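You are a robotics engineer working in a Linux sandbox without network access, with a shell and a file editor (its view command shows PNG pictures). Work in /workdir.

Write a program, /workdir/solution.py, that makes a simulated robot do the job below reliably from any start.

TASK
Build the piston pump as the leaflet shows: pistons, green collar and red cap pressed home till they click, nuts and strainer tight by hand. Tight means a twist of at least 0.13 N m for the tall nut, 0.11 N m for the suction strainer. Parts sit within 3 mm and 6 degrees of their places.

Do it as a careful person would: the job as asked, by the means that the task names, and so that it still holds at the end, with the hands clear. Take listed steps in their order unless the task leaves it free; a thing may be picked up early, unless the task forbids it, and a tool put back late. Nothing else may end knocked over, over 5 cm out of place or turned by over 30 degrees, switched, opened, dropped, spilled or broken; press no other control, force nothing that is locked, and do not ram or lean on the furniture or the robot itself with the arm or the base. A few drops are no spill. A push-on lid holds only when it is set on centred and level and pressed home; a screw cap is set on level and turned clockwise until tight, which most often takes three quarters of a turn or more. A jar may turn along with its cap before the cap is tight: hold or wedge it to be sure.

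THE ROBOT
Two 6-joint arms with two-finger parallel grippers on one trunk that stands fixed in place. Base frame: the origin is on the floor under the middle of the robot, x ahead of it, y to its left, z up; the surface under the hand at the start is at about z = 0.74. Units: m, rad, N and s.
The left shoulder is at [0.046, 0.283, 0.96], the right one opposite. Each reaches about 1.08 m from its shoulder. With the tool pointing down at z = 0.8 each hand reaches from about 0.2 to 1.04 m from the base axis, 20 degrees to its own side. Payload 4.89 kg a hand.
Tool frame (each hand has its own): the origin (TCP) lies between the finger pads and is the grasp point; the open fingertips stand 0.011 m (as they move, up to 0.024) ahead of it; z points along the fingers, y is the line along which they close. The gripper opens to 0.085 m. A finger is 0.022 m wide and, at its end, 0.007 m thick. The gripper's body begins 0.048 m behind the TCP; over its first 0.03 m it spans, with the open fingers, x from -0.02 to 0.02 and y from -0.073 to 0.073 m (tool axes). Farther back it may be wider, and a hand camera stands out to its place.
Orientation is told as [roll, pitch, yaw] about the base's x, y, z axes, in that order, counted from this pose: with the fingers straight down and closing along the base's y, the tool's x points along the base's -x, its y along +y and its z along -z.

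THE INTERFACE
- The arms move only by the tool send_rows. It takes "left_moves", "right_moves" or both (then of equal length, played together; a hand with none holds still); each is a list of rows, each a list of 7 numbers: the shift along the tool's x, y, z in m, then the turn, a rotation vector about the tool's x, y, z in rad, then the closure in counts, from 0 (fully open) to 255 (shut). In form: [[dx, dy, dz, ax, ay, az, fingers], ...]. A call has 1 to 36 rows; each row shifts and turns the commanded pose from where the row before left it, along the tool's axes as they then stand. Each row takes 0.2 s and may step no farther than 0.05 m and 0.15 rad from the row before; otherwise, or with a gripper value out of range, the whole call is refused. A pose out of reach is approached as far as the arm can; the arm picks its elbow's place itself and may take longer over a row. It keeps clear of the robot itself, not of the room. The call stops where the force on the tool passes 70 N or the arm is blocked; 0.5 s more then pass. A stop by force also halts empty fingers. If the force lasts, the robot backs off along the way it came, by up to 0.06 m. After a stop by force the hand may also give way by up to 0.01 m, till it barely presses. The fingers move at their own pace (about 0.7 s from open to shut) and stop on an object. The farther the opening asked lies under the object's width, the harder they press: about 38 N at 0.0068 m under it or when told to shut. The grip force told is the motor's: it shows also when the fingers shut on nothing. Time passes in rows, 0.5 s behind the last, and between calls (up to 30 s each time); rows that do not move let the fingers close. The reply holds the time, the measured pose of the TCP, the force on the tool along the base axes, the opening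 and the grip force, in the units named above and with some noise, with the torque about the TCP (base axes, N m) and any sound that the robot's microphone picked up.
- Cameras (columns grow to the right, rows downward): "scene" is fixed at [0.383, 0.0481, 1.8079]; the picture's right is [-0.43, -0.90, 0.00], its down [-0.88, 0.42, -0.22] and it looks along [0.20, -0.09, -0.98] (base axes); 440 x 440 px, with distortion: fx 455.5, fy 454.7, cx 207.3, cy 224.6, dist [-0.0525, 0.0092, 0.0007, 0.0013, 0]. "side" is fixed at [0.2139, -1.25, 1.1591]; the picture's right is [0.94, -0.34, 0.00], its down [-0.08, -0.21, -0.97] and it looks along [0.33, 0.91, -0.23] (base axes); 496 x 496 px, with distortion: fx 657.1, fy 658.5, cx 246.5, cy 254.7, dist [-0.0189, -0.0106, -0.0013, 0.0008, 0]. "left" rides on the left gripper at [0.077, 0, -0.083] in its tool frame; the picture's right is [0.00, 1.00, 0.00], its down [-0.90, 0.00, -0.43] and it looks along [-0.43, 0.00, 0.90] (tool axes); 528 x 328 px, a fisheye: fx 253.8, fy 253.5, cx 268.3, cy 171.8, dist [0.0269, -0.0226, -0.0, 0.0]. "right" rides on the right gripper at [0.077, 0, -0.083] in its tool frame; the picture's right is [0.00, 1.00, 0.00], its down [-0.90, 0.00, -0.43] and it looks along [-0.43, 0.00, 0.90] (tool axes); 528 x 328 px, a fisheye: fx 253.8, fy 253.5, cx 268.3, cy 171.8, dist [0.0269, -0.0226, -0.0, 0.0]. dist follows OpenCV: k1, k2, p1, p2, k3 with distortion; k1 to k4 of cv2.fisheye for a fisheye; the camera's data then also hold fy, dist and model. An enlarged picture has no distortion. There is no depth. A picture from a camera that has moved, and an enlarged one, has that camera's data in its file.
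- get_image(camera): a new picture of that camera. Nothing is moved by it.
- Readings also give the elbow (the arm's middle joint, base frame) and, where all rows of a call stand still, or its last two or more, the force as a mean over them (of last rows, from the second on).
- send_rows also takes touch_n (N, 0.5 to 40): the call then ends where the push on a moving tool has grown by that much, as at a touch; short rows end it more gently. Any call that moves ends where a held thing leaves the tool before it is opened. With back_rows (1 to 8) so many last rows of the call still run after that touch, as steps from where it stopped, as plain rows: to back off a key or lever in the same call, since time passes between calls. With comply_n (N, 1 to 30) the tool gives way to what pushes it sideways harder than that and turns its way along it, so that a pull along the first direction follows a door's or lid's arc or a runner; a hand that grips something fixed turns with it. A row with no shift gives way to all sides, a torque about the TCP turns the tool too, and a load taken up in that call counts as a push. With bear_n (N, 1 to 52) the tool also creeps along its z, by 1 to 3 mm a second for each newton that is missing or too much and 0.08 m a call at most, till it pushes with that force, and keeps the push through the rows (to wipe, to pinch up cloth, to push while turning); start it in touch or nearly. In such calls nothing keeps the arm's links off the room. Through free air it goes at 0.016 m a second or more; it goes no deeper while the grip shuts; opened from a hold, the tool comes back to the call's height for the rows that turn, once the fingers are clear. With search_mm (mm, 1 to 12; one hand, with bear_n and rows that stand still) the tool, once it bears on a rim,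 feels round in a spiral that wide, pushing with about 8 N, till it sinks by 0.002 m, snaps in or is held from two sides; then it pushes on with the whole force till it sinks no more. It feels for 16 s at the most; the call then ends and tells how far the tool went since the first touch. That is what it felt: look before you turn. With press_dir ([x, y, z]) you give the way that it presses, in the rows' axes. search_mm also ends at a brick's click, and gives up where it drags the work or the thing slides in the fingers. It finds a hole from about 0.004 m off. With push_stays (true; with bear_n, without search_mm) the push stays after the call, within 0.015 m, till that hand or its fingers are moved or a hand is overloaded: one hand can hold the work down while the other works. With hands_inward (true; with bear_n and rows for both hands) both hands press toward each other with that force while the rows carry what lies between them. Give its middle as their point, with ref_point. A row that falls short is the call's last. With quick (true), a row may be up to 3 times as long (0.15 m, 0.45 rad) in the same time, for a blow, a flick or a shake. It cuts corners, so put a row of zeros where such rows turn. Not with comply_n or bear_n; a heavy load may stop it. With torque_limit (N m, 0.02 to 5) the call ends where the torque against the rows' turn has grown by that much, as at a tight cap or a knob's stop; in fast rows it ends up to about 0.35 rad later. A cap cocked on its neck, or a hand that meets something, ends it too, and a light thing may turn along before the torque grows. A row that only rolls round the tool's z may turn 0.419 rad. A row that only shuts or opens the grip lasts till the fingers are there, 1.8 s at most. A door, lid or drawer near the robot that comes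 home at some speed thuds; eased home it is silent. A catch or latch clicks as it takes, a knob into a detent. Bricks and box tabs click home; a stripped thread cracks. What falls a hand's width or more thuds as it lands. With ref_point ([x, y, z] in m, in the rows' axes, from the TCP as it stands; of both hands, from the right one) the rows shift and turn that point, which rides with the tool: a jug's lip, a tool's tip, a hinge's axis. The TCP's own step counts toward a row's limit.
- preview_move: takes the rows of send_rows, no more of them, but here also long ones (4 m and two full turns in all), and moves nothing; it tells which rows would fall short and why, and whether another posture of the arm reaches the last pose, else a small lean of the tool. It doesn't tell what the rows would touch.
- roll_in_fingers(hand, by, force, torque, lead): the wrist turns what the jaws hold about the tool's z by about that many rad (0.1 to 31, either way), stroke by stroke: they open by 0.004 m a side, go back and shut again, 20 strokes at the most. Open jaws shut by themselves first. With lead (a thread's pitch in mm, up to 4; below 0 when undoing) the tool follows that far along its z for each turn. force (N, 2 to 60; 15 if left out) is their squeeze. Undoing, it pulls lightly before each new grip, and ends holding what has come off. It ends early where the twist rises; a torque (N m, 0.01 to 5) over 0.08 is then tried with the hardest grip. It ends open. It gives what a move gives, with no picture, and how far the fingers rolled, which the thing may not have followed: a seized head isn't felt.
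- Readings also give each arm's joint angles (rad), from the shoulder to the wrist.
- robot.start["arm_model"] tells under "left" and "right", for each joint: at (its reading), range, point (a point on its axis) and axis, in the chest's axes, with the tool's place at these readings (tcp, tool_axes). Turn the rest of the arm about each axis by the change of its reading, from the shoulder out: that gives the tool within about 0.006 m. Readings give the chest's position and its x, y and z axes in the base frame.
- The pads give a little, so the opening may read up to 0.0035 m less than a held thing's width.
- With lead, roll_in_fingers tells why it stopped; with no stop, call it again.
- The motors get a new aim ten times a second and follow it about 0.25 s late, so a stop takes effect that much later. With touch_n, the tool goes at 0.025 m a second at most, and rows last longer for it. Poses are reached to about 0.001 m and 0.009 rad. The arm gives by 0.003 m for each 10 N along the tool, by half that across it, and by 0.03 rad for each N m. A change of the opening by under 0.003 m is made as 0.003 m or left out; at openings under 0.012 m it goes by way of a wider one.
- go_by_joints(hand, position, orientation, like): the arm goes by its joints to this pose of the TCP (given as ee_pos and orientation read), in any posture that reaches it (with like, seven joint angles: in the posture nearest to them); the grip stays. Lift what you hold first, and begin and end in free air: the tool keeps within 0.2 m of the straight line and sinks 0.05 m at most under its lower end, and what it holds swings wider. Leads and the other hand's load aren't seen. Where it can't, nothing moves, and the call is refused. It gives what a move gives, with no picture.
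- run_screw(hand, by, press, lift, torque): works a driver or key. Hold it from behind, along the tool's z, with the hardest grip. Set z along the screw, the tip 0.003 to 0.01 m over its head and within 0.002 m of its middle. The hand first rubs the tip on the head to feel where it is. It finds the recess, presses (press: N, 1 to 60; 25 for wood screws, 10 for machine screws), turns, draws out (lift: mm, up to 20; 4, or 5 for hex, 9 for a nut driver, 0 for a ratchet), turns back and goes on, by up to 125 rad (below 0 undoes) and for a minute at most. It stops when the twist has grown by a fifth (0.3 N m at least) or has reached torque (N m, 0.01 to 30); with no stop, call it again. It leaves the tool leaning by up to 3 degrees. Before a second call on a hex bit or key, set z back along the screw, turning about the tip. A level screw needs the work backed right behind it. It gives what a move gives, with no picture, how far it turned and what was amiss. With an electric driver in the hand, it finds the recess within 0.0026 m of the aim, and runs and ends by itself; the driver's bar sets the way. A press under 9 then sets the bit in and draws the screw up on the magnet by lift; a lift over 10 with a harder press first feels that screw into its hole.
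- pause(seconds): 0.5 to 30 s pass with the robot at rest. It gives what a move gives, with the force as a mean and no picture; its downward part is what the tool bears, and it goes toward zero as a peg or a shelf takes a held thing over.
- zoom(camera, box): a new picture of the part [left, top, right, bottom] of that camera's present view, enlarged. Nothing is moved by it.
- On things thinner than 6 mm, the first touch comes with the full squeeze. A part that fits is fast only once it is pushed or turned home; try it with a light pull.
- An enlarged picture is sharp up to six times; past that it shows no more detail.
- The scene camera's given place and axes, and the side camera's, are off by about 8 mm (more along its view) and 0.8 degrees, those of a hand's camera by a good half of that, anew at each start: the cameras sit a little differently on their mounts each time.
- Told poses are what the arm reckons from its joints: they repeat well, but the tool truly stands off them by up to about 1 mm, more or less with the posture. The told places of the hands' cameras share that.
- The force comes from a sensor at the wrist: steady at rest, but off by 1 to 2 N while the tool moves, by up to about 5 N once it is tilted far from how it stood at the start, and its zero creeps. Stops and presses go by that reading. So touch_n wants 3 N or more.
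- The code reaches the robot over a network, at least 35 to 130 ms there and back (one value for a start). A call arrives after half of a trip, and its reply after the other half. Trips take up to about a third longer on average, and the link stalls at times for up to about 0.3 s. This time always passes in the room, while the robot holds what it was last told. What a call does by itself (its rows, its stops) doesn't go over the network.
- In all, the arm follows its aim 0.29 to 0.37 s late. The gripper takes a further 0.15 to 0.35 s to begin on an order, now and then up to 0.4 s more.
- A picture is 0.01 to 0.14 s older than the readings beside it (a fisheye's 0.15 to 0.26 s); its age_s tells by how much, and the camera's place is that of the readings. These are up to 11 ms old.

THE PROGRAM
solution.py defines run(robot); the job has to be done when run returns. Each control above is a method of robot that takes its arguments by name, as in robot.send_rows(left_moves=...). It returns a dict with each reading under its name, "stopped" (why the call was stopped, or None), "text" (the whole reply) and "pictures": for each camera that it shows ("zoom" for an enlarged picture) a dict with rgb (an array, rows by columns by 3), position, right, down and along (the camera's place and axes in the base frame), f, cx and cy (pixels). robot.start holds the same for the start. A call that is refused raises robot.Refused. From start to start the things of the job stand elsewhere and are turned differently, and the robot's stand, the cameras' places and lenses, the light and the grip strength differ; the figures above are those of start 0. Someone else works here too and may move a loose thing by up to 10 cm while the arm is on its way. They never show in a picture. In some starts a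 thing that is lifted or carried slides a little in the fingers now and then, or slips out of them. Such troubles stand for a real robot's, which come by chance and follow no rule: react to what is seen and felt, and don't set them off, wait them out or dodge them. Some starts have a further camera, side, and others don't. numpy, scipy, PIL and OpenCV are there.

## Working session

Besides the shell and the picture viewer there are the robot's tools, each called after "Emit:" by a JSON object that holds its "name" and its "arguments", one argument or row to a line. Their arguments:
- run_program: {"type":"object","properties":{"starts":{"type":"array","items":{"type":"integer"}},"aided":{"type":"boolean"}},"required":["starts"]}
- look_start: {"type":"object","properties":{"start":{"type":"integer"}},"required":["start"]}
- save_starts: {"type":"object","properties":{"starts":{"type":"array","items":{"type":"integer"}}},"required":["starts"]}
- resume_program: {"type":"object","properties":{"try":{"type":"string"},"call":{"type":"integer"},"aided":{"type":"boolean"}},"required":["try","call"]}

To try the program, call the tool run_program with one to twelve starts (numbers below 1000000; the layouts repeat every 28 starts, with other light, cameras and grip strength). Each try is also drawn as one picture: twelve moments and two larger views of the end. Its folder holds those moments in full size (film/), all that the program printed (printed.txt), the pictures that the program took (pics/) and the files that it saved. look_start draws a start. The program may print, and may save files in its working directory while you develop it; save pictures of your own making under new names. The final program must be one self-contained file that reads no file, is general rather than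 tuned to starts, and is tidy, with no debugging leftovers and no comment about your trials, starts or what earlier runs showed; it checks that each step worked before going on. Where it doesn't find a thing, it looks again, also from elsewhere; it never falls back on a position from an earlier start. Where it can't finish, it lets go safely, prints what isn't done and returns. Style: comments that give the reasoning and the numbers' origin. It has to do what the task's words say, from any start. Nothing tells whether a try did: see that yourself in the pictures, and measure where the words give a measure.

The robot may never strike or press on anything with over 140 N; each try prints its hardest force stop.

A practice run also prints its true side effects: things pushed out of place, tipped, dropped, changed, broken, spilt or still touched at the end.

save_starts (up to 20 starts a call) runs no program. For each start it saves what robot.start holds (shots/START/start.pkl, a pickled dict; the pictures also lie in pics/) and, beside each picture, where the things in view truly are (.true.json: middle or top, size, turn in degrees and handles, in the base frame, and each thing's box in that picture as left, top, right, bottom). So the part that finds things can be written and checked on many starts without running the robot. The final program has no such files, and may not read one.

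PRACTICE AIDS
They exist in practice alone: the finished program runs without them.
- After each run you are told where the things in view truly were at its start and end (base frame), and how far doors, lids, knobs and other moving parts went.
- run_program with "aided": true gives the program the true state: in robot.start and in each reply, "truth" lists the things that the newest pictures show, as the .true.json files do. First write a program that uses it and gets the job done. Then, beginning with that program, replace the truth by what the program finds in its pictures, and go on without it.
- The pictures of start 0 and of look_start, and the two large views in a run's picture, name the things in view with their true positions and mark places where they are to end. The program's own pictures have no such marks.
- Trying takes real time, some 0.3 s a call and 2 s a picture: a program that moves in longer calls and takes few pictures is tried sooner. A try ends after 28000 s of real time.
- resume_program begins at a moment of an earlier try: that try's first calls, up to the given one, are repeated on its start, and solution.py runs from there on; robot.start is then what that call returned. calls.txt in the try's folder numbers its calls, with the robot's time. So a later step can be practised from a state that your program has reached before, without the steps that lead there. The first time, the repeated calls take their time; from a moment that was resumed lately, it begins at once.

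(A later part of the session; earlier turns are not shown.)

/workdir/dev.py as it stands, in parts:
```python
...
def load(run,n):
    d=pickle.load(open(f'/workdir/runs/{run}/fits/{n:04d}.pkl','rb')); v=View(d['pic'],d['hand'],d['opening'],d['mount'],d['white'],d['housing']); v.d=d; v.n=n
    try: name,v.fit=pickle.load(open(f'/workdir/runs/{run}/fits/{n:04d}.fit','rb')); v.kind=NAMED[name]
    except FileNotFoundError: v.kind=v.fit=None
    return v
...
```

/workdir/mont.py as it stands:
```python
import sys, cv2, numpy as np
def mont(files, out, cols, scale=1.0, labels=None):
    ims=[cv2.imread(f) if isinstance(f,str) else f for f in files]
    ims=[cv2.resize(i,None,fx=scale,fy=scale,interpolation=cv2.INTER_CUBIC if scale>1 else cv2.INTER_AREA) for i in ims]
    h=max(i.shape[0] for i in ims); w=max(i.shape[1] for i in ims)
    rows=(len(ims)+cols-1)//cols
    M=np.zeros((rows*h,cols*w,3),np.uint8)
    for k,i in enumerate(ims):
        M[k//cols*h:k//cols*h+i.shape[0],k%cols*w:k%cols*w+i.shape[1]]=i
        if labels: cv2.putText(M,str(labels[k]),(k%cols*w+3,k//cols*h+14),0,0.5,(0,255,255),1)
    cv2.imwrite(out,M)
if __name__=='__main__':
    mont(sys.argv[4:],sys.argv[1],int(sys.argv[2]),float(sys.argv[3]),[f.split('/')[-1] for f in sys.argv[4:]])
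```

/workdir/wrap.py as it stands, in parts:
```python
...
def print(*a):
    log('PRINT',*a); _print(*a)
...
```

View /workdir/runs/030_start40/film.png

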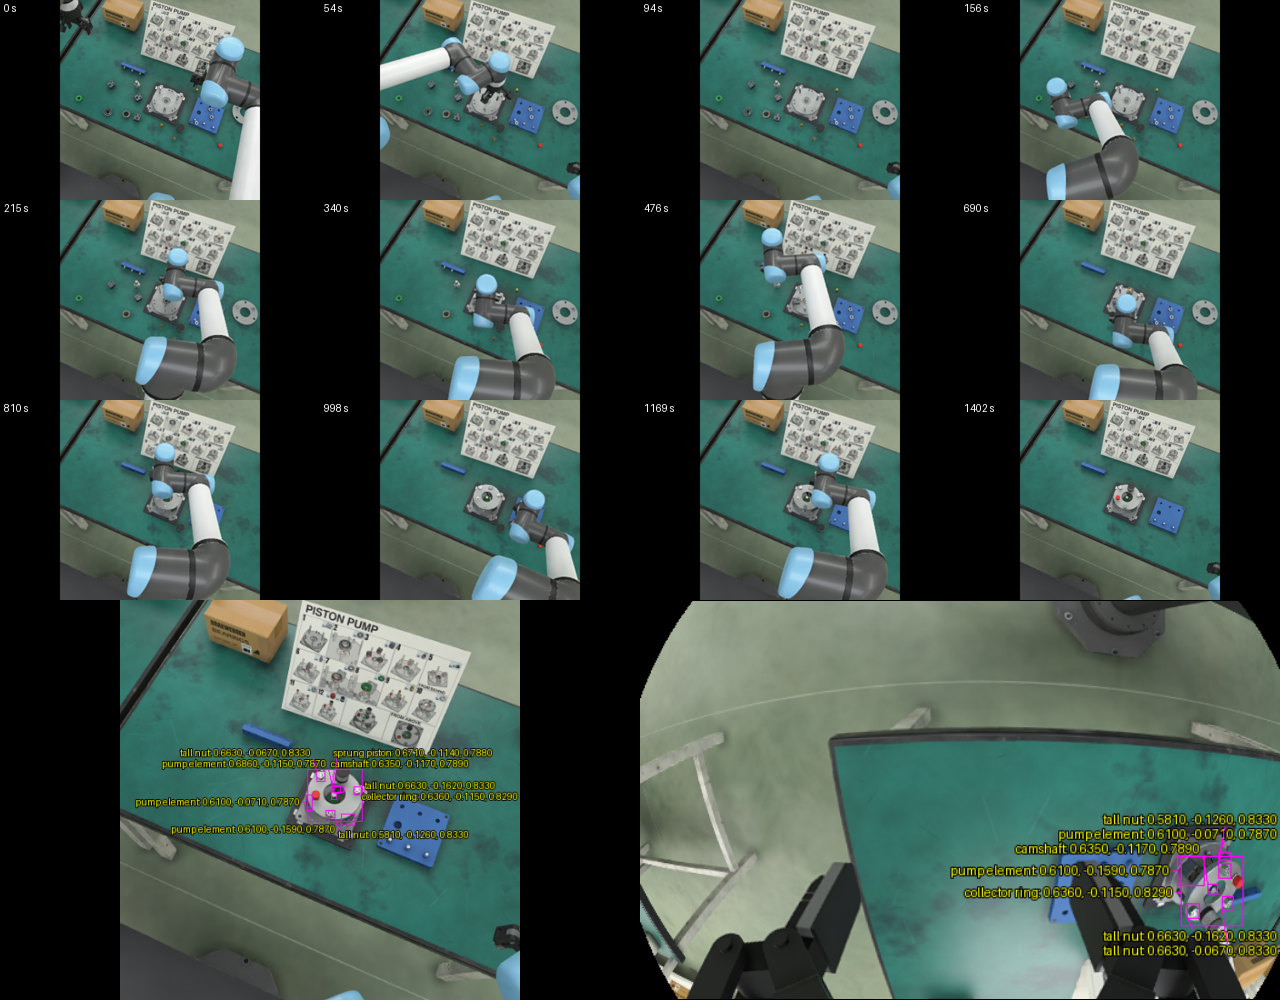

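```bash
cd /workdir && for r in 030_start40 030_start46 029_start56 029_start58; do echo == $r; grep -E "^cal |fit@.* camshaft|<measure>|<grasp> \('camshaft|held@.*camshaft|<plan> \('camshaft" runs/$r/log.txt | grep -E -A0 "^cal|camshaft" | cut -c1-200; done; cat dev.py | head -60; ls shots | head -50
```

```text
== 030_start40
cal left [-2.95  2.61  9.32  0.32 -0.54 -0.01] [ 635.04 -113.81  737.45   -0.02    0.      0.  ] [152.46 157.58 155.72]
cal right [ 0.97  2.02  2.73  0.12 -0.31  0.38] [ 635.1  -116.58  739.83    0.48    0.      0.  ] [142.64 150.19 149.79]
--
   <plan> ('camshaft', 'right', array([31.49, -0.  ,  0.  ]), None)
   fit@265 camshaft q 0.82 in housing [ 26.4 174.9  -0.  -25.6  -0.    0. ] tilt 0
   <plan> ('camshaft', 'right', array([34.89,  0.  , -0.  ]), None)
   <grasp> ('camshaft', array([ -0.38,   0.  , -70.18, -60.  ,   0.11,  -0.2 ]))
   held@275 camshaft kept 0.62 
== 030_start46
cal left [ 0.45  0.2   7.59  0.01 -0.34  0.28] [684.14 -63.39 739.06   0.02   0.     0.  ] [171.87 167.46 167.08]
cal right [-1.22  4.99 -9.87 -0.52  0.04 -0.03] [685.59 -66.   739.96   0.09   0.     0.  ] [169.53 168.21 164.47]
--
   <plan> ('camshaft', 'left', array([10.99,  0.  ,  0.  ]), None)
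   fit@262 camshaft q 0.82 in housing [122.1 102.4  -0.  -38.    0.    0. ] tilt 0
   <plan> ('camshaft', 'left', array([ 6.95, -0.  ,  0.  ]), None)
   <grasp> ('camshaft', array([ -0.49,   0.35, -70.17, -45.15,   0.28,   0.12]))
   held@272 camshaft kept 0.54 
== 029_start56
cal left [ 0.24  6.01 10.88 -0.42  0.33  0.38] [634.75 -15.56 739.16  -0.03   0.     0.  ] [151.32 149.83 137.56]
cal right [ 2.78 -2.34 -0.97 -0.44  0.62  0.32] [636.66 -14.69 740.3    0.49   0.     0.  ] [153.35 155.84 148.65]
--
   <plan> ('camshaft', 'right', array([-9.4, -0. ,  0. ]), None)
   fit@266 camshaft q 0.82 in housing [ 119.6 -168.6    0.  -119.4   -0.     0. ] tilt 0
   <plan> ('camshaft', 'right', array([1.17, 0.  , 0.  ]), None)
   <grasp> ('camshaft', array([   0.09,   -0.14,  -70.59, -119.8 ,   -0.07,    0.11]))
   held@278 camshaft kept 0.61 
== 029_start58
cal left [ 6.38 -3.26  2.26  0.14 -0.05  0.37] [ 584.58 -163.8   738.59   -0.08    0.      0.  ] [178.94 175.5  171.84]
cal right [ 0.08  2.17  2.02  0.09 -0.05  0.41] [ 585.01 -165.5   740.36   -0.08    0.      0.  ] [169.02 168.04 166.18]
--
   <plan> ('camshaft', 'right', array([49.58,  0.  ,  0.  ]), None)
   fit@275 camshaft q 0.85 in housing [134.6  72.3   0.   71.4   0.   -0. ] tilt 0
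   <plan> ('camshaft', 'right', array([56.31,  0.  , -0.  ]), None)
   <grasp> ('camshaft', array([ -0.29,  -0.14, -70.28,  14.87,   0.14,  -0.08]))
   held@286 camshaft kept 0.63 
import glob,pickle,time,cv2,numpy as np
from mont import mont
np.set_printoptions(suppress=True,linewidth=170,precision=2)
exec(''.join(open(f).read() for f in sorted(glob.glob('/workdir/src/[a-z]_*.py'))))
def over(view,shape,frame,others=(),scale=1,im=None,col=(0,0,255)):
    if im is None: im=cv2.resize(view.rgb.astype(np.uint8)[...,::-1],None,fx=scale,fy=scale,interpolation=cv2.INTER_CUBIC)
    P,_=shape.seen(frame,view,others)
    for u in (view.project(apply(frame,P))+.5)*scale-.5: cv2.circle(im,(int(u[0]*16),int(u[1]*16)),14,col,-1,cv2.LINE_AA,4)
    return im
def hpose(r,h):
    o=r[h+'_orientation']; return pose(np.array(r[h+'_ee_pos'])*1e3,o[2],o[1],o[0])
def mkview(i,*a): return View(i[3],hpose(i[2],i[1]),i[2][i[1]+'_grip_width']*1e3,*a)
def six(f): return np.r_[origin(f),Rotation.from_matrix(f[:3,:3]).as_euler('xyz')[::-1]/DEG]
NAMED={k.name:k for k in KINDS}
def load(run,n):
    d=pickle.load(open(f'/workdir/runs/{run}/fits/{n:04d}.pkl','rb')); v=View(d['pic'],d['hand'],d['opening'],d['mount'],d['white'],d['housing']); v.d=d; v.n=n
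    try: name,v.fit=pickle.load(open(f'/workdir/runs/{run}/fits/{n:04d}.fit','rb')); v.kind=NAMED[name]
    except FileNotFoundError: v.kind=v.fit=None
    return v
def views(run):
    return [load(run,int(f[-8:-4])) for f in sorted(glob.glob(f'/workdir/runs/{run}/fits/*.pkl'))]
import io
def job_at(run,k):
    class R:
        Refused=Exception
        start=pickle.load(open('/workdir/shots/0/start.pkl','rb'))
    j=Job(R()); steps=leaflet()
    class U(pickle.Unpickler):
        def persistent_load(s,p):
            if p[0]=='kind': return NAMED[p[1]]
            if p[0]=='step': return steps[p[1]]
            if p[0]=='view': v=View(*p[1:7]); v.n=p[7]; return v
            if p[0]=='hand': return j.hands[p[1]]
            o=object.__new__(globals()[p[0]]); o.__dict__.update(p[1]); return o
    st=U(io.BytesIO(pickle.load(open(f'/workdir/runs/{run}/state{k:02d}.pkl','rb'))['blob'])).load()
    j.fitted=steps[:st['fitted']]; j.__dict__.update(st['rest'])
    for h,d in zip(j.hands,st['hands']): h.__dict__.update(d)
    return j,steps
0
1
10
11
12
13
14
15
16
17
18
19
2
20
21
22
23
24
25
26
27
3
4
5
6
7
8
9
```

```bash
cd /workdir && ls shots/3 shots/3/pics; python3 -c "
import json;print([t for t in json.load(open('shots/12/pics/000_scene.true.json'))['things'] if 'camshaft' in str(t)] if isinstance(json.load(open('shots/12/pics/000_scene.true.json')),dict) else [t for t in json.load(open('shots/12/pics/000_scene.true.json')) if 'camshaft' in str(t)])"; grep -l "fit@.* camshaft" runs/*/log.txt | wc -l; grep "fit@.* camshaft" runs/*/log.txt | cut -c1-150
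```

```text
shots/3:
pics
start.pkl

shots/3/pics:
000_left.json
000_left.png
000_left.true.json
000_right.json
000_right.png
000_right.true.json
000_scene.json
000_scene.png
000_scene.true.json
000_side.json
000_side.png
000_side.true.json
[{'name': 'camshaft', 'centre': [0.661, 0.059, 0.772], 'size': [0.031, 0.031, 0.064], 'yaw': -30.0, 'tilt': 0, 'foot_top_z': [0.74, 0.804], 'box': [139, 239, 151, 250]}]
15
runs/014_start0/log.txt:   fit@245 camshaft scan 0.78 q 0.89 in housing [ 121.6 -166.7   -0.  -122.4   -0.    -0. ] in hand [   1.    -1.7 -144.3 -124
runs/014_start0/log.txt:   fit@252 camshaft scan 0.66 q 0.77 in housing [ -0.4  -0.7  45.4 -90.   -0.    0. ] in hand [  -0.9   -0.1  -70.  -120.1    
runs/014_start0/log.txt:   fit@260 camshaft scan 0.75 q 0.86 in housing [ -0.1  -0.4  16.7 -90.   -0.   -0.2] in hand [  -0.8    0.2 -133.3 -120.     
runs/016_start3/log.txt:   fit@222 camshaft scan 0.72 q 0.84 in housing [-153.8 -198.     0.    33.8   -0.     0. ] in hand [  -0.9   -1.4 -145.7   30
runs/016_start3/log.txt:   fit@226 camshaft scan 0.77 q 0.73 in housing [-153.9 -197.8   -0.    33.9   -0.     0. ] in hand [ -0.    0.  -95.4  30.1  
runs/016_start3/log.txt:   fit@231 camshaft scan 0.68 q 0.75 in housing [ -0.9  -2.   45.5 -89.9   0.1  -0.1] in hand [  2.6   0.2 -71.9  30.1  -0.   
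runs/016_start3/log.txt:   fit@239 camshaft scan 0.78 q 0.81 in housing [  0.   -0.5  16.5 -90.1  -0.    0.1] in hand [   0.3    0.8 -134.    30.    -
runs/022_start22/log.txt:   fit@238 camshaft scan 0.73 q 0.86 in housing [ -84.  -423.8    0.  -172.7   -0.    -0. ] in hand [   0.2   -1.  -144.1 -15
runs/022_start22/log.txt:   fit@249 camshaft scan 0.71 q 0.74 in housing [  0.8   0.8  45.5 -90.   -0.1   0.1] in hand [   0.7   -0.2  -71.8 -149.8   
runs/023_start29/log.txt:   fit@92 camshaft scan 0.82 q 0.91 in housing [169.3 -97.8  -0.   67.8   0.   -0. ] in hand [   2.6   -0.1 -143.4   58.    -
runs/023_start33/log.txt:   fit@63 camshaft scan 0.73 q 0.88 in housing [-186.3 -155.7   -0.    53.2    0.    -0. ] in hand [   1.3    0.2 -143.7   13
runs/024_start0/log.txt:   fit@252 camshaft scan 0.81 q 0.90 in housing [ 121.  -166.6   -0.  -122.6   -0.     0. ] in hand [   2.1   -1.1 -144.4 -122
runs/024_start0/log.txt:   fit@252 camshaft scan 0.19 q 0.30 in housing [  98.2 -171.1   23.  -175.9   75.3 -180. ] in hand [ -20.7   -5.8 -121.4 -174
runs/024_start39/log.txt:   fit@255 camshaft scan 0.65 q 0.78 in housing [-185.6  -34.6   -0.    96.1    0.     0. ] in hand [  -0.2   -0.4 -144.3  14
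runs/024_start39/log.txt:   fit@255 camshaft scan 0.15 NONE paint 0.67 in housing [-196.3  -13.2   23.   120.    75.3 -180. ] in hand [ -23.8    3.8 -
runs/024_start39/log.txt:   fit@271 camshaft scan 0.72 q 0.84 in housing [-186.   -36.    -0.    95.2    0.     0. ] in hand [   1.1    0.2 -144.2  10
runs/024_start39/log.txt:   fit@271 camshaft scan 0.18 q 0.23 in housing [-208.1  -28.    23.   166.9   75.3 -180. ] in hand [ -22.     5.1 -121.2  17
runs/026_start32/log.txt:   fit@234 camshaft scan 0.66 q 0.80 in housing [-210.7   77.1   -0.    -8.5    0.    -0. ] in hand [   1.     3.9 -142.4  -4
runs/026_start32/log.txt:   fit@234 camshaft scan 0.12 NONE paint 0.50 in housing [-223.5   59.3   23.  -132.5   75.3 -180. ] in hand [ -20.4   -1.4 -
runs/026_start49/log.txt:   fit@454 camshaft scan 0.75 q 0.84 in housing [103.3 -87.1  -0.   83.2   0.   -0. ] in hand [   0.5   -1.9 -142.7    9.2   
runs/026_start49/log.txt:   fit@454 camshaft scan 0.17 q 0.21 in housing [ 120.5 -100.1   23.   -44.3   75.3 -180. ] in hand [  -7.2  -22.  -119.7 -11
runs/028_start30/log.txt:   fit@229 camshaft q 0.85 in housing [135.   71.    0.   67.8  -0.    0. ] tilt 0
runs/028_start30/log.txt:   fit@248 camshaft q 0.29 in housing [ 135.    44.3   23.    13.6   75.3 -180. ] tilt 105
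runs/028_start30/log.txt:   fit@251 camshaft q 0.27 in housing [133.3  45.6  23.   15.6  75.3 180. ] tilt 105
runs/028_start30/log.txt:   fit@257 camshaft q 0.32 in housing [  72.2   35.9   23.  -176.2   75.3 -180. ] tilt 105
runs/028_start30/log.txt:   fit@260 camshaft q 0.32 in housing [134.4  44.9  23.   12.2  75.3 180. ] tilt 105
runs/028_start30/log.txt:   fit@266 camshaft q 0.31 in housing [  72.2   35.4   23.  -175.1   75.3 -180. ] tilt 105
runs/028_start30/log.txt:   fit@269 camshaft q 0.32 in housing [  72.7   36.8   23.  -176.8   75.3 -180. ] tilt 105
runs/028_start30/log.txt:   fit@272 camshaft q 0.22 in housing [224.8 -12.    0.  -86.6   0.   -0. ] tilt 0
runs/028_start30/log.txt:   fit@275 camshaft q 0.15 in housing [231.6 -18.3  -0.   -7.5  -0.   -0. ] tilt 0
runs/028_start30/log.txt:   fit@282 camshaft q 0.31 in housing [  72.6   34.8   23.  -176.1   75.3 -180. ] tilt 105
runs/028_start30/log.txt:   fit@285 camshaft q 0.40 in housing [ 134.4   45.1   23.    14.    75.3 -180. ] tilt 105
runs/028_start30/log.txt:   fit@292 camshaft q 0.32 in housing [  72.1   36.1   23.  -175.8   75.3 -180. ] tilt 105
runs/028_start30/log.txt:   fit@295 camshaft q 0.28 in housing [  72.6   36.6   23.  -175.9   75.3 -180. ] tilt 105
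runs/028_start30/log.txt:   fit@301 camshaft q 0.30 in housing [ 135.2   42.4   23.    10.8   75.3 -180. ] tilt 105
runs/028_start30/log.txt:   fit@304 camshaft q 0.26 in housing [ 133.8   46.2   23.    15.6   75.3 -180. ] tilt 105
runs/028_start30/log.txt:   fit@310 camshaft q 0.31 in housing [ 135.1   46.1   23.    15.3   75.3 -180. ] tilt 105
runs/028_start30/log.txt:   fit@313 camshaft q 0.28 in housing [133.3  46.1  23.   14.5  75.3 180. ] tilt 105
runs/028_start30/log.txt:   fit@319 camshaft q 0.31 in housing [  72.1   36.6   23.  -177.3   75.3 -180. ] tilt 105
runs/028_start30/log.txt:   fit@322 camshaft q 0.32 in housing [  72.9   36.8   23.  -177.    75.3 -180. ] tilt 105
runs/028_start30/log.txt:   fit@328 camshaft q 0.28 in housing [ 134.7   44.6   23.    13.5   75.3 -180. ] tilt 105
runs/028_start30/log.txt:   fit@331 camshaft q 0.28 in housing [ 133.    46.2   23.    16.2   75.3 -180. ] tilt 105
runs/028_start30/log.txt:   fit@337 camshaft q 0.28 in housing [  72.4   36.7   23.  -177.2   75.3 -180. ] tilt 105
runs/028_start30/log.txt:   fit@340 camshaft q 0.26 in housing [ 133.    46.6   23.    16.7   75.3 -180. ] tilt 105
runs/028_start30/log.txt:   fit@346 camshaft q 0.31 in housing [  72.3   35.4   23.  -175.9   75.3 -180. ] tilt 105
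runs/028_start30/log.txt:   fit@349 camshaft q 0.35 in housing [133.9  46.   23.   14.   75.3 180. ] tilt 105
runs/028_start30/log.txt:   fit@352 camshaft q 0.20 in housing [ 224.6  -12.6    0.  -122.5   -0.    -0. ] tilt 0
runs/028_start30/log.txt:   fit@355 camshaft q 0.35 in housing [259.  -24.5  23.   -1.   75.3 180. ] tilt 105
runs/028_start30/log.txt:   fit@359 camshaft NONE
runs/028_start30/log.txt:   fit@362 camshaft NONE
runs/028_start30/log.txt:   fit@368 camshaft q 0.30 in housing [  72.8   34.6   23.  -175.7   75.3  180. ] tilt 105
runs/028_start30/log.txt:   fit@371 camshaft q 0.33 in housing [134.1  46.3  23.   16.1  75.3 180. ] tilt 105
runs/028_start30/log.txt:   fit@378 camshaft q 0.29 in housing [  72.4   36.3   23.  -176.9   75.3 -180. ] tilt 105
runs/028_start30/log.txt:   fit@381 camshaft q 0.31 in housing [  72.7   36.8   23.  -177.3   75.3  180. ] tilt 105
runs/028_start30/log.txt:   fit@387 camshaft q 0.26 in housing [  72.1   36.8   23.  -177.1   75.3 -180. ] tilt 105
runs/028_start30/log.txt:   fit@390 camshaft q 0.27 in housing [  72.4   36.8   23.  -176.5   75.3  180. ] tilt 105
runs/028_start30/log.txt:   fit@396 camshaft q 0.28 in housing [  72.7   36.5   23.  -176.8   75.3 -180. ] tilt 105
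runs/028_start30/log.txt:   fit@399 camshaft q 0.31 in housing [133.8  46.   23.   14.1  75.3 180. ] tilt 105
runs/028_start30/log.txt:   fit@402 camshaft q 0.17 in housing [225.5 -12.5  -0.  -86.5  -0.    0. ] tilt 0
runs/028_start30/log.txt:   fit@405 camshaft q 0.19 in housing [231.6 -17.6   0.  -21.9   0.   -0. ] tilt 0
runs/028_start30/log.txt:   fit@412 camshaft q 0.31 in housing [ 135.6   45.8   23.    15.7   75.3 -180. ] tilt 105
runs/028_start30/log.txt:   fit@415 camshaft q 0.32 in housing [  73.    36.7   23.  -177.    75.3 -180. ] tilt 105
runs/028_start30/log.txt:   fit@422 camshaft q 0.28 in housing [ 135.2   45.8   23.    15.3   75.3 -180. ] tilt 105
runs/028_start30/log.txt:   fit@425 camshaft q 0.31 in housing [  72.6   36.7   23.  -177.    75.3 -180. ] tilt 105
runs/028_start30/log.txt:   fit@431 camshaft q 0.25 in housing [  72.6   36.8   23.  -176.4   75.3  180. ] tilt 105
runs/028_start30/log.txt:   fit@434 camshaft q 0.30 in housing [  72.3   36.4   23.  -175.8   75.3 -180. ] tilt 105
runs/028_start30/log.txt:   fit@440 camshaft q 0.28 in housing [  72.5   36.5   23.  -177.2   75.3 -180. ] tilt 105
runs/028_start30/log.txt:   fit@443 camshaft q 0.28 in housing [  72.6   36.9   23.  -176.7   75.3  180. ] tilt 105
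runs/028_start30/log.txt:   fit@449 camshaft q 0.32 in housing [  72.3   36.2   23.  -176.4   75.3 -180. ] tilt 105
runs/028_start30/log.txt:   fit@452 camshaft q 0.27 in housing [  72.5   36.7   23.  -175.9   75.3  180. ] tilt 105
runs/028_start30/log.txt:   fit@458 camshaft q 0.30 in housing [135.4  42.3  23.   11.   75.3 180. ] tilt 105
runs/028_start30/log.txt:   fit@461 camshaft q 0.31 in housing [  72.7   36.8   23.  -177.1   75.3 -180. ] tilt 105
runs/028_start30/log.txt:   fit@467 camshaft q 0.33 in housing [  72.4   35.8   23.  -176.2   75.3 -180. ] tilt 105
runs/028_start30/log.txt:   fit@470 camshaft q 0.30 in housing [  72.5   37.    23.  -177.1   75.3  180. ] tilt 105
runs/028_start30/log.txt:   fit@476 camshaft q 0.28 in housing [  72.5   36.7   23.  -177.1   75.3 -180. ] tilt 105
runs/028_start30/log.txt:   fit@479 camshaft q 0.29 in housing [  72.4   36.9   23.  -176.1   75.3  180. ] tilt 105
runs/028_start30/log.txt:   fit@486 camshaft q 0.30 in housing [ 134.9   45.8   23.    15.1   75.3 -180. ] tilt 105
runs/028_start30/log.txt:   fit@489 camshaft q 0.25 in housing [133.1  46.3  23.   16.3  75.3 180. ] tilt 105
runs/028_start30/log.txt:   fit@495 camshaft q 0.29 in housing [ 134.9   46.2   23.    15.4   75.3 -180. ] tilt 105
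runs/028_start30/log.txt:   fit@498 camshaft q 0.31 in housing [134.3  44.8  23.   12.3  75.3 180. ] tilt 105
runs/028_start30/log.txt:   fit@504 camshaft q 0.28 in housing [  72.4   36.8   23.  -177.2   75.3 -180. ] tilt 105
runs/028_start30/log.txt:   fit@507 camshaft q 0.31 in housing [  72.7   36.7   23.  -177.    75.3  180. ] tilt 105
runs/028_start30/log.txt:   fit@513 camshaft q 0.31 in housing [  72.6   35.8   23.  -176.1   75.3  180. ] tilt 105
runs/028_start30/log.txt:   fit@516 camshaft q 0.33 in housing [134.1  46.   23.   14.1  75.3 180. ] tilt 105
runs/028_start30/log.txt:   fit@522 camshaft q 0.28 in housing [ 134.8   45.7   23.    15.1   75.3 -180. ] tilt 105
runs/028_start30/log.txt:   fit@525 camshaft q 0.31 in housing [  72.9   36.9   23.  -177.1   75.3 -180. ] tilt 105
runs/028_start30/log.txt:   fit@531 camshaft q 0.27 in housing [ 135.1   45.9   23.    15.2   75.3 -180. ] tilt 105
runs/028_start30/log.txt:   fit@534 camshaft q 0.34 in housing [ 134.2   44.8   23.    12.8   75.3 -180. ] tilt 105
runs/028_start30/log.txt:   fit@540 camshaft q 0.31 in housing [  72.7   36.8   23.  -177.1   75.3 -180. ] tilt 105
runs/028_start30/log.txt:   fit@543 camshaft q 0.32 in housing [134.1  44.7  23.   12.3  75.3 180. ] tilt 105
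runs/028_start30/log.txt:   fit@549 camshaft q 0.28 in housing [136.   42.   23.   10.4  75.3 180. ] tilt 105
runs/028_start30/log.txt:   fit@552 camshaft q 0.29 in housing [  72.4   36.8   23.  -176.3   75.3  180. ] tilt 105
runs/028_start30/log.txt:   fit@555 camshaft q 0.25 in housing [225.8 -13.2  -0.  -82.8  -0.    0. ] tilt 0
runs/028_start30/log.txt:   fit@558 camshaft q 0.17 in housing [231.7 -18.6  -0.    7.1   0.    0. ] tilt 0
runs/028_start30/log.txt:   fit@562 camshaft NONE
runs/028_start30/log.txt:   fit@565 camshaft NONE
runs/028_start30/log.txt:   fit@571 camshaft q 0.34 in housing [  72.4   36.1   23.  -177.1   75.3 -180. ] tilt 105
runs/028_start30/log.txt:   fit@574 camshaft q 0.30 in housing [ 133.8   45.9   23.    16.5   75.3 -180. ] tilt 105
runs/028_start30/log.txt:   fit@596 camshaft q 0.48 in housing [ 188.7   28.7   23.   -28.    75.3 -180. ] tilt 105
runs/028_start30/log.txt:   fit@599 camshaft q 0.55 in housing [188.9  28.9  23.  -28.6  75.3 180. ] tilt 105
runs/028_start30/log.txt:   fit@606 camshaft q 0.42 in housing [188.4  29.   23.  -27.8  75.3 180. ] tilt 105
runs/028_start30/log.txt:   fit@609 camshaft q 0.41 in housing [188.6  28.5  23.  -28.8  75.3 180. ] tilt 105
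runs/028_start30/log.txt:   fit@615 camshaft q 0.45 in housing [188.3  28.8  23.  -29.3  75.3 180. ] tilt 105
runs/028_start30/log.txt:   fit@618 camshaft q 0.47 in housing [ 187.7   27.9   23.   -30.2   75.3 -180. ] tilt 105
runs/028_start30/log.txt:   fit@624 camshaft q 0.51 in housing [ 188.    28.5   23.   -28.7   75.3 -180. ] tilt 105
runs/028_start30/log.txt:   fit@627 camshaft q 0.42 in housing [188.3  28.   23.  -28.3  75.3 180. ] tilt 105
runs/028_start30/log.txt:   fit@630 camshaft q 0.22 in housing [ 224.9  -12.8   -0.  -122.9    0.     0. ] tilt 0
runs/028_start30/log.txt:   fit@633 camshaft q 0.33 in housing [ 259.4  -25.3   23.    -2.4   75.3 -180. ] tilt 105
runs/028_start30/log.txt:   fit@640 camshaft q 0.48 in housing [188.4  28.6  23.  -28.2  75.3 180. ] tilt 105
runs/028_start30/log.txt:   fit@643 camshaft q 0.52 in housing [ 188.6   28.9   23.   -28.6   75.3 -180. ] tilt 105
runs/028_start30/log.txt:   fit@650 camshaft q 0.46 in housing [188.1  28.5  23.  -29.5  75.3 180. ] tilt 105
runs/028_start30/log.txt:   fit@653 camshaft q 0.45 in housing [190.   31.7  23.  -30.   75.3 180. ] tilt 105
runs/028_start30/log.txt:   fit@659 camshaft q 0.42 in housing [ 190.2   32.9   23.   -24.4   75.3 -180. ] tilt 105
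runs/028_start30/log.txt:   fit@662 camshaft q 0.47 in housing [ 188.2   28.7   23.   -30.3   75.3 -180. ] tilt 105
runs/028_start30/log.txt:   fit@668 camshaft q 0.46 in housing [188.5  28.9  23.  -29.2  75.3 180. ] tilt 105
runs/028_start30/log.txt:   fit@671 camshaft q 0.48 in housing [188.3  29.   23.  -28.8  75.3 180. ] tilt 105
runs/028_start30/log.txt:   fit@677 camshaft q 0.47 in housing [188.2  28.6  23.  -29.2  75.3 180. ] tilt 105
runs/028_start30/log.txt:   fit@680 camshaft q 0.47 in housing [ 188.2   28.8   23.   -28.8   75.3 -180. ] tilt 105
runs/028_start30/log.txt:   fit@686 camshaft q 0.48 in housing [187.9  28.9  23.  -29.2  75.3 180. ] tilt 105
runs/028_start30/log.txt:   fit@689 camshaft q 0.46 in housing [190.   31.6  23.  -30.1  75.3 180. ] tilt 105
runs/028_start30/log.txt:   fit@695 camshaft q 0.45 in housing [188.4  28.6  23.  -29.3  75.3 180. ] tilt 105
runs/028_start30/log.txt:   fit@698 camshaft q 0.49 in housing [ 188.2   28.9   23.   -29.    75.3 -180. ] tilt 105
runs/028_start30/log.txt:   fit@704 camshaft q 0.47 in housing [188.5  28.6  23.  -29.2  75.3 180. ] tilt 105
runs/028_start30/log.txt:   fit@707 camshaft q 0.42 in housing [ 188.3   27.6   23.   -30.1   75.3 -180. ] tilt 105
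< truncated lines 144-218 >
...23.  -28.2  75.3 180. ] tilt 105
runs/028_start30/log.txt:   fit@1047 camshaft q 0.52 in housing [188.3  28.9  23.  -28.6  75.3 180. ] tilt 105
runs/028_start30/log.txt:   fit@1054 camshaft q 0.49 in housing [188.2  28.9  23.  -29.1  75.3 180. ] tilt 105
runs/028_start30/log.txt:   fit@1057 camshaft q 0.47 in housing [ 188.1   28.9   23.   -29.    75.3 -180. ] tilt 105
runs/028_start30/log.txt:   fit@1063 camshaft q 0.46 in housing [187.9  28.8  23.  -29.5  75.3 180. ] tilt 105
runs/028_start30/log.txt:   fit@1066 camshaft q 0.49 in housing [188.1  28.8  23.  -28.4  75.3 180. ] tilt 105
runs/028_start30/log.txt:   fit@1072 camshaft q 0.40 in housing [ 188.5   29.1   23.   -27.4   75.3 -180. ] tilt 105
runs/028_start30/log.txt:   fit@1075 camshaft q 0.49 in housing [188.1  28.9  23.  -29.   75.3 180. ] tilt 105
runs/028_start30/log.txt:   fit@1081 camshaft q 0.47 in housing [188.1  28.9  23.  -28.3  75.3 180. ] tilt 105
runs/028_start30/log.txt:   fit@1084 camshaft q 0.41 in housing [ 189.7   31.1   23.   -29.4   75.3 -180. ] tilt 105
runs/028_start30/log.txt:   fit@1090 camshaft q 0.44 in housing [ 188.1   29.    23.   -27.4   75.3 -180. ] tilt 105
runs/028_start30/log.txt:   fit@1093 camshaft q 0.45 in housing [189.6  31.2  23.  -30.6  75.3 180. ] tilt 105
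runs/028_start30/log.txt:   fit@1099 camshaft q 0.48 in housing [188.1  28.9  23.  -29.3  75.3 180. ] tilt 105
runs/028_start30/log.txt:   fit@1102 camshaft q 0.41 in housing [ 188.5   28.1   23.   -28.3   75.3 -180. ] tilt 105
runs/028_start30/log.txt:   fit@1108 camshaft q 0.44 in housing [188.4  29.1  23.  -28.9  75.3 180. ] tilt 105
runs/028_start30/log.txt:   fit@1111 camshaft q 0.44 in housing [190.5  31.9  23.  -30.6  75.3 180. ] tilt 105
runs/028_start30/log.txt:   fit@1117 camshaft q 0.47 in housing [188.4  28.7  23.  -29.2  75.3 180. ] tilt 105
runs/028_start30/log.txt:   fit@1120 camshaft q 0.48 in housing [188.1  28.5  23.  -30.2  75.3 180. ] tilt 105
runs/028_start30/log.txt:   fit@1126 camshaft q 0.48 in housing [188.2  28.8  23.  -29.3  75.3 180. ] tilt 105
runs/028_start30/log.txt:   fit@1129 camshaft q 0.46 in housing [189.6  31.   23.  -30.6  75.3 180. ] tilt 105
runs/028_start30/log.txt:   fit@1136 camshaft q 0.48 in housing [188.3  28.7  23.  -29.3  75.3 180. ] tilt 105
runs/028_start30/log.txt:   fit@1139 camshaft q 0.48 in housing [188.2  28.8  23.  -29.1  75.3 180. ] tilt 105
runs/028_start30/log.txt:   fit@1145 camshaft q 0.46 in housing [188.1  28.9  23.  -29.2  75.3 180. ] tilt 105
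runs/028_start30/log.txt:   fit@1148 camshaft q 0.42 in housing [188.8  28.7  23.  -28.6  75.3 180. ] tilt 105
runs/028_start30/log.txt:   fit@1154 camshaft q 0.43 in housing [ 190.7   33.2   23.   -24.    75.3 -180. ] tilt 105
runs/028_start30/log.txt:   fit@1157 camshaft q 0.42 in housing [188.4  27.9  23.  -28.2  75.3 180. ] tilt 105
runs/028_start30/log.txt:   fit@1163 camshaft q 0.43 in housing [190.7  33.3  23.  -24.1  75.3 180. ] tilt 105
runs/028_start30/log.txt:   fit@1166 camshaft q 0.49 in housing [188.2  28.9  23.  -28.5  75.3 180. ] tilt 105
runs/028_start30/log.txt:   fit@1172 camshaft q 0.44 in housing [ 188.4   28.8   23.   -27.6   75.3 -180. ] tilt 105
runs/028_start30/log.txt:   fit@1175 camshaft q 0.49 in housing [ 187.8   27.9   23.   -30.1   75.3 -180. ] tilt 105
runs/028_start30/log.txt:   fit@1181 camshaft q 0.44 in housing [ 188.4   29.3   23.   -27.3   75.3 -180. ] tilt 105
runs/028_start30/log.txt:   fit@1184 camshaft q 0.38 in housing [188.9  28.5  23.  -29.7  75.3 180. ] tilt 105
runs/028_start30/log.txt:   fit@1190 camshaft q 0.41 in housing [ 190.4   33.    23.   -24.3   75.3 -180. ] tilt 105
runs/028_start30/log.txt:   fit@1193 camshaft q 0.48 in housing [188.3  28.9  23.  -28.8  75.3 180. ] tilt 105
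runs/028_start30/log.txt:   fit@1199 camshaft q 0.41 in housing [188.9  30.3  23.  -27.5  75.3 180. ] tilt 105
runs/028_start30/log.txt:   fit@1202 camshaft q 0.47 in housing [188.2  28.9  23.  -28.3  75.3 180. ] tilt 105
runs/028_start30/log.txt:   fit@1208 camshaft q 0.46 in housing [188.1  28.5  23.  -29.3  75.3 180. ] tilt 105
runs/028_start30/log.txt:   fit@1211 camshaft q 0.42 in housing [ 188.3   29.1   23.   -27.3   75.3 -180. ] tilt 105
runs/028_start30/log.txt:   fit@1217 camshaft q 0.42 in housing [187.9  28.1  23.  -30.   75.3 180. ] tilt 105
runs/028_start30/log.txt:   fit@1220 camshaft q 0.45 in housing [189.6  31.2  23.  -30.5  75.3 180. ] tilt 105
runs/028_start30/log.txt:   fit@1226 camshaft q 0.46 in housing [188.2  28.8  23.  -29.2  75.3 180. ] tilt 105
runs/028_start30/log.txt:   fit@1229 camshaft q 0.45 in housing [ 190.2   32.    23.   -31.1   75.3 -180. ] tilt 105
runs/028_start30/log.txt:   fit@1235 camshaft q 0.46 in housing [188.1  28.6  23.  -29.4  75.3 180. ] tilt 105
runs/028_start30/log.txt:   fit@1238 camshaft q 0.46 in housing [ 188.3   28.7   23.   -30.2   75.3 -180. ] tilt 105
runs/028_start30/log.txt:   fit@1244 camshaft q 0.47 in housing [188.2  28.9  23.  -29.3  75.3 180. ] tilt 105
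runs/028_start30/log.txt:   fit@1247 camshaft q 0.51 in housing [188.3  28.9  23.  -29.   75.3 180. ] tilt 105
runs/028_start30/log.txt:   fit@1253 camshaft q 0.46 in housing [188.1  28.7  23.  -29.5  75.3 180. ] tilt 105
runs/028_start30/log.txt:   fit@1256 camshaft q 0.47 in housing [188.   28.7  23.  -28.4  75.3 180. ] tilt 105
runs/028_start30/log.txt:   fit@1262 camshaft q 0.46 in housing [188.1  28.6  23.  -29.5  75.3 180. ] tilt 105
runs/028_start30/log.txt:   fit@1265 camshaft q 0.49 in housing [ 188.    28.7   23.   -28.7   75.3 -180. ] tilt 105
runs/028_start30/log.txt:   fit@1271 camshaft q 0.44 in housing [ 188.3   28.8   23.   -27.7   75.3 -180. ] tilt 105
runs/028_start30/log.txt:   fit@1274 camshaft q 0.40 in housing [188.8  28.6  23.  -28.5  75.3 180. ] tilt 105
runs/028_start30/log.txt:   fit@1280 camshaft q 0.46 in housing [188.1  28.7  23.  -29.4  75.3 180. ] tilt 105
runs/028_start30/log.txt:   fit@1283 camshaft q 0.48 in housing [188.4  28.9  23.  -28.3  75.3 180. ] tilt 105
runs/028_start30/log.txt:   fit@1289 camshaft q 0.46 in housing [188.2  28.4  23.  -29.6  75.3 180. ] tilt 105
runs/028_start30/log.txt:   fit@1292 camshaft q 0.44 in housing [189.6  31.1  23.  -30.6  75.3 180. ] tilt 105
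runs/028_start30/log.txt:   fit@1298 camshaft q 0.46 in housing [188.2  28.9  23.  -28.3  75.3 180. ] tilt 105
runs/028_start30/log.txt:   fit@1301 camshaft q 0.41 in housing [188.8  28.5  23.  -29.2  75.3 180. ] tilt 105
runs/028_start30/log.txt:   fit@1307 camshaft q 0.47 in housing [188.1  28.7  23.  -29.3  75.3 180. ] tilt 105
runs/028_start30/log.txt:   fit@1310 camshaft q 0.46 in housing [ 188.4   29.1   23.   -27.8   75.3 -180. ] tilt 105
runs/028_start30/log.txt:   fit@1317 camshaft q 0.42 in housing [187.   26.7  23.  -31.   75.3 180. ] tilt 105
runs/028_start30/log.txt:   fit@1320 camshaft q 0.42 in housing [ 190.5   32.    23.   -30.9   75.3 -180. ] tilt 105
runs/028_start30/log.txt:   fit@1326 camshaft q 0.46 in housing [188.2  28.7  23.  -29.2  75.3 180. ] tilt 105
runs/028_start30/log.txt:   fit@1329 camshaft q 0.45 in housing [188.1  28.6  23.  -30.2  75.3 180. ] tilt 105
runs/028_start30/log.txt:   fit@1335 camshaft q 0.41 in housing [ 187.3   27.4   23.   -29.5   75.3 -180. ] tilt 105
runs/028_start30/log.txt:   fit@1338 camshaft q 0.45 in housing [189.8  31.2  23.  -30.3  75.3 180. ] tilt 105
runs/028_start30/log.txt:   fit@1344 camshaft q 0.46 in housing [188.3  29.   23.  -28.1  75.3 180. ] tilt 105
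runs/028_start30/log.txt:   fit@1347 camshaft q 0.49 in housing [ 188.    28.9   23.   -28.9   75.3 -180. ] tilt 105
runs/028_start30/log.txt:   fit@1353 camshaft q 0.44 in housing [188.5  29.3  23.  -28.7  75.3 180. ] tilt 105
runs/028_start30/log.txt:   fit@1356 camshaft q 0.48 in housing [ 188.    28.9   23.   -29.2   75.3 -180. ] tilt 105
runs/028_start30/log.txt:   fit@1362 camshaft q 0.41 in housing [188.2  28.8  23.  -28.1  75.3 180. ] tilt 105
runs/028_start30/log.txt:   fit@1365 camshaft q 0.42 in housing [188.8  28.6  23.  -28.9  75.3 180. ] tilt 105
runs/028_start30/log.txt:   fit@1371 camshaft q 0.46 in housing [188.3  28.9  23.  -28.9  75.3 180. ] tilt 105
runs/028_start30/log.txt:   fit@1374 camshaft q 0.41 in housing [ 189.3   30.6   23.   -30.    75.3 -180. ] tilt 105
runs/028_start30/log.txt:   fit@1380 camshaft q 0.45 in housing [188.1  29.   23.  -28.9  75.3 180. ] tilt 105
runs/028_start30/log.txt:   fit@1383 camshaft q 0.49 in housing [ 188.1   29.    23.   -28.9   75.3 -180. ] tilt 105
runs/028_start30/log.txt:   fit@1389 camshaft q 0.46 in housing [187.9  28.7  23.  -29.7  75.3 180. ] tilt 105
runs/028_start30/log.txt:   fit@1392 camshaft q 0.46 in housing [189.4  31.2  23.  -30.5  75.3 180. ] tilt 105
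runs/028_start30/log.txt:   fit@1398 camshaft q 0.42 in housing [ 188.2   29.    23.   -28.2   75.3 -180. ] tilt 105
runs/028_start30/log.txt:   fit@1401 camshaft q 0.45 in housing [188.2  28.7  23.  -30.   75.3 180. ] tilt 105
runs/028_start30/log.txt:   fit@1407 camshaft q 0.43 in housing [189.   30.1  23.  -27.6  75.3 180. ] tilt 105
runs/028_start30/log.txt:   fit@1410 camshaft q 0.43 in housing [ 189.6   31.3   23.   -30.5   75.3 -180. ] tilt 105
runs/028_start30/log.txt:   fit@1416 camshaft q 0.44 in housing [188.6  28.8  23.  -28.2  75.3 180. ] tilt 105
runs/028_start30/log.txt:   fit@1419 camshaft q 0.41 in housing [189.9  31.1  23.  -31.9  75.3 180. ] tilt 105
runs/028_start30/log.txt:   fit@1425 camshaft q 0.47 in housing [188.1  28.7  23.  -29.3  75.3 180. ] tilt 105
runs/028_start30/log.txt:   fit@1428 camshaft q 0.44 in housing [189.6  31.2  23.  -30.3  75.3 180. ] tilt 105
runs/028_start30/log.txt:   fit@1434 camshaft q 0.48 in housing [188.3  28.7  23.  -29.3  75.3 180. ] tilt 105
runs/028_start30/log.txt:   fit@1437 camshaft q 0.39 in housing [188.5  28.   23.  -28.1  75.3 180. ] tilt 105
runs/028_start30/log.txt:   fit@1443 camshaft q 0.45 in housing [187.9  27.9  23.  -30.2  75.3 180. ] tilt 105
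runs/028_start30/log.txt:   fit@1446 camshaft q 0.48 in housing [188.3  28.8  23.  -28.8  75.3 180. ] tilt 105
runs/028_start30/log.txt:   fit@1452 camshaft q 0.48 in housing [188.4  28.7  23.  -29.3  75.3 180. ] tilt 105
runs/028_start30/log.txt:   fit@1455 camshaft q 0.43 in housing [ 189.4   30.6   23.   -30.    75.3 -180. ] tilt 105
runs/028_start30/log.txt:   fit@1461 camshaft q 0.46 in housing [188.2  28.8  23.  -29.3  75.3 180. ] tilt 105
runs/028_start30/log.txt:   fit@1464 camshaft q 0.48 in housing [ 187.6   27.9   23.   -30.2   75.3 -180. ] tilt 105
runs/028_start30/log.txt:   fit@1470 camshaft q 0.48 in housing [188.1  28.6  23.  -29.5  75.3 180. ] tilt 105
runs/028_start30/log.txt:   fit@1473 camshaft q 0.47 in housing [188.4  28.9  23.  -28.3  75.3 180. ] tilt 105
runs/028_start30/log.txt:   fit@1479 camshaft q 0.44 in housing [188.1  29.2  23.  -27.5  75.3 180. ] tilt 105
runs/028_start30/log.txt:   fit@1482 camshaft q 0.45 in housing [190.   31.5  23.  -30.1  75.3 180. ] tilt 105
runs/028_start30/log.txt:   fit@1488 camshaft q 0.47 in housing [188.1  28.7  23.  -29.3  75.3 180. ] tilt 105
runs/028_start30/log.txt:   fit@1491 camshaft q 0.48 in housing [188.2  28.9  23.  -28.9  75.3 180. ] tilt 105
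runs/028_start37/log.txt:   fit@488 camshaft q 0.82 in housing [-156.9 -180.1   -0.    33.6   -0.     0. ] tilt 0
runs/028_start37/log.txt:   fit@568 camshaft q 0.47 in housing [ 290.   -46.1   23.    86.5   75.3 -180. ] tilt 105
runs/028_start37/log.txt:   fit@575 camshaft q 0.39 in housing [255.8  68.5  23.  -99.6  75.3 180. ] tilt 105
runs/028_start37/log.txt:   fit@641 camshaft NONE
runs/028_start37/log.txt:   fit@644 camshaft NONE
runs/028_start37/log.txt:   fit@688 camshaft q 0.40 in housing [ 258.3  -46.6   23.   163.5   75.3 -180. ] tilt 105
runs/028_start37/log.txt:   fit@694 camshaft q 0.45 in housing [ 289.8  -46.    23.    85.6   75.3 -180. ] tilt 105
runs/028_start37/log.txt:   fit@719 camshaft NONE
runs/028_start37/log.txt:   fit@722 camshaft NONE
runs/028_start37/log.txt:   fit@775 camshaft q 0.42 in housing [ 290.2  -45.7   23.    85.9   75.3 -180. ] tilt 105
runs/028_start37/log.txt:   fit@778 camshaft NONE
runs/028_start37/log.txt:   fit@781 camshaft NONE
runs/028_start37/log.txt:   fit@789 camshaft q 0.37 in housing [259.1 -46.7  23.  163.5  75.3 180. ] tilt 105
runs/028_start37/log.txt:   fit@918 camshaft q 0.33 in housing [279.7 135.2  23.   44.9  75.3 180. ] tilt 105
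runs/028_start37/log.txt:   fit@925 camshaft q 0.48 in housing [ 289.4  -45.8   23.    84.2   75.3 -180. ] tilt 105
runs/028_start37/log.txt:   fit@1018 camshaft q 0.42 in housing [ 295.6  -46.2   23.    86.8   75.3 -180. ] tilt 105
runs/028_start37/log.txt:   fit@1024 camshaft NONE
runs/028_start37/log.txt:   fit@1027 camshaft NONE
runs/028_start37/log.txt:   fit@1075 camshaft q 0.47 in housing [ 290.2  -46.3   23.    86.6   75.3 -180. ] tilt 105
runs/028_start37/log.txt:   fit@1078 camshaft NONE
runs/028_start37/log.txt:   fit@1085 camshaft q 0.31 in housing [279.5 135.8  23.   46.   75.3 180. ] tilt 105
runs/028_start37/log.txt:   fit@1182 camshaft q 0.32 in housing [ 279.2  -96.6   23.  -103.3   75.3  180. ] tilt 105
runs/028_start37/log.txt:   fit@1188 camshaft q 0.43 in housing [ 290.1  -45.7   23.    86.    75.3 -180. ] tilt 105
runs/028_start37/log.txt:   fit@1245 camshaft q 0.47 in housing [ 290.5  -46.1   23.    85.9   75.3 -180. ] tilt 105
runs/028_start37/log.txt:   fit@1336 camshaft q 0.46 in housing [290.  -46.   23.   86.7  75.3 180. ] tilt 105
runs/028_start37/log.txt:   fit@1411 camshaft q 0.48 in housing [ 290.   -46.1   23.    84.3   75.3 -180. ] tilt 105
runs/028_start37/log.txt:   fit@1414 camshaft NONE
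runs/028_start37/log.txt:   fit@1422 camshaft q 0.41 in housing [262.8 -46.9  23.  161.9  75.3 180. ] tilt 105
runs/028_start37/log.txt:   fit@1516 camshaft q 0.36 in housing [ 272.   -74.3   23.  -112.8   75.3  180. ] tilt 105
runs/028_start37/log.txt:   fit@1522 camshaft q 0.48 in housing [ 261.2  -47.4   23.   164.7   75.3 -180. ] tilt 105
runs/028_start37/log.txt:   fit@1633 camshaft NONE
runs/028_start37/log.txt:   fit@1636 camshaft q 0.43 in housing [290.7 -31.5  23.   84.2  75.3 180. ] tilt 105
runs/028_start37/log.txt:   fit@1643 camshaft q 0.26 in housing [264.5 131.8  23.  -95.3  75.3 180. ] tilt 105
runs/028_start37/log.txt:   fit@1647 camshaft q 0.37 in housing [ 258.1  -46.5   23.   163.    75.3 -180. ] tilt 105
runs/028_start37/log.txt:   fit@1726 camshaft q 0.43 in housing [ 261.6  -47.5   23.   164.8   75.3 -180. ] tilt 105
runs/028_start37/log.txt:   fit@1729 camshaft NONE
runs/029_start56/log.txt:   fit@266 camshaft q 0.82 in housing [ 119.6 -168.6    0.  -119.4   -0.     0. ] tilt 0
runs/029_start58/log.txt:   fit@275 camshaft q 0.85 in housing [134.6  72.3   0.   71.4   0.   -0. ] tilt 0
runs/030_start40/log.txt:   fit@265 camshaft q 0.82 in housing [ 26.4 174.9  -0.  -25.6  -0.    0. ] tilt 0
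runs/030_start46/log.txt:   fit@262 camshaft q 0.82 in housing [122.1 102.4  -0.  -38.    0.    0. ] tilt 0
```

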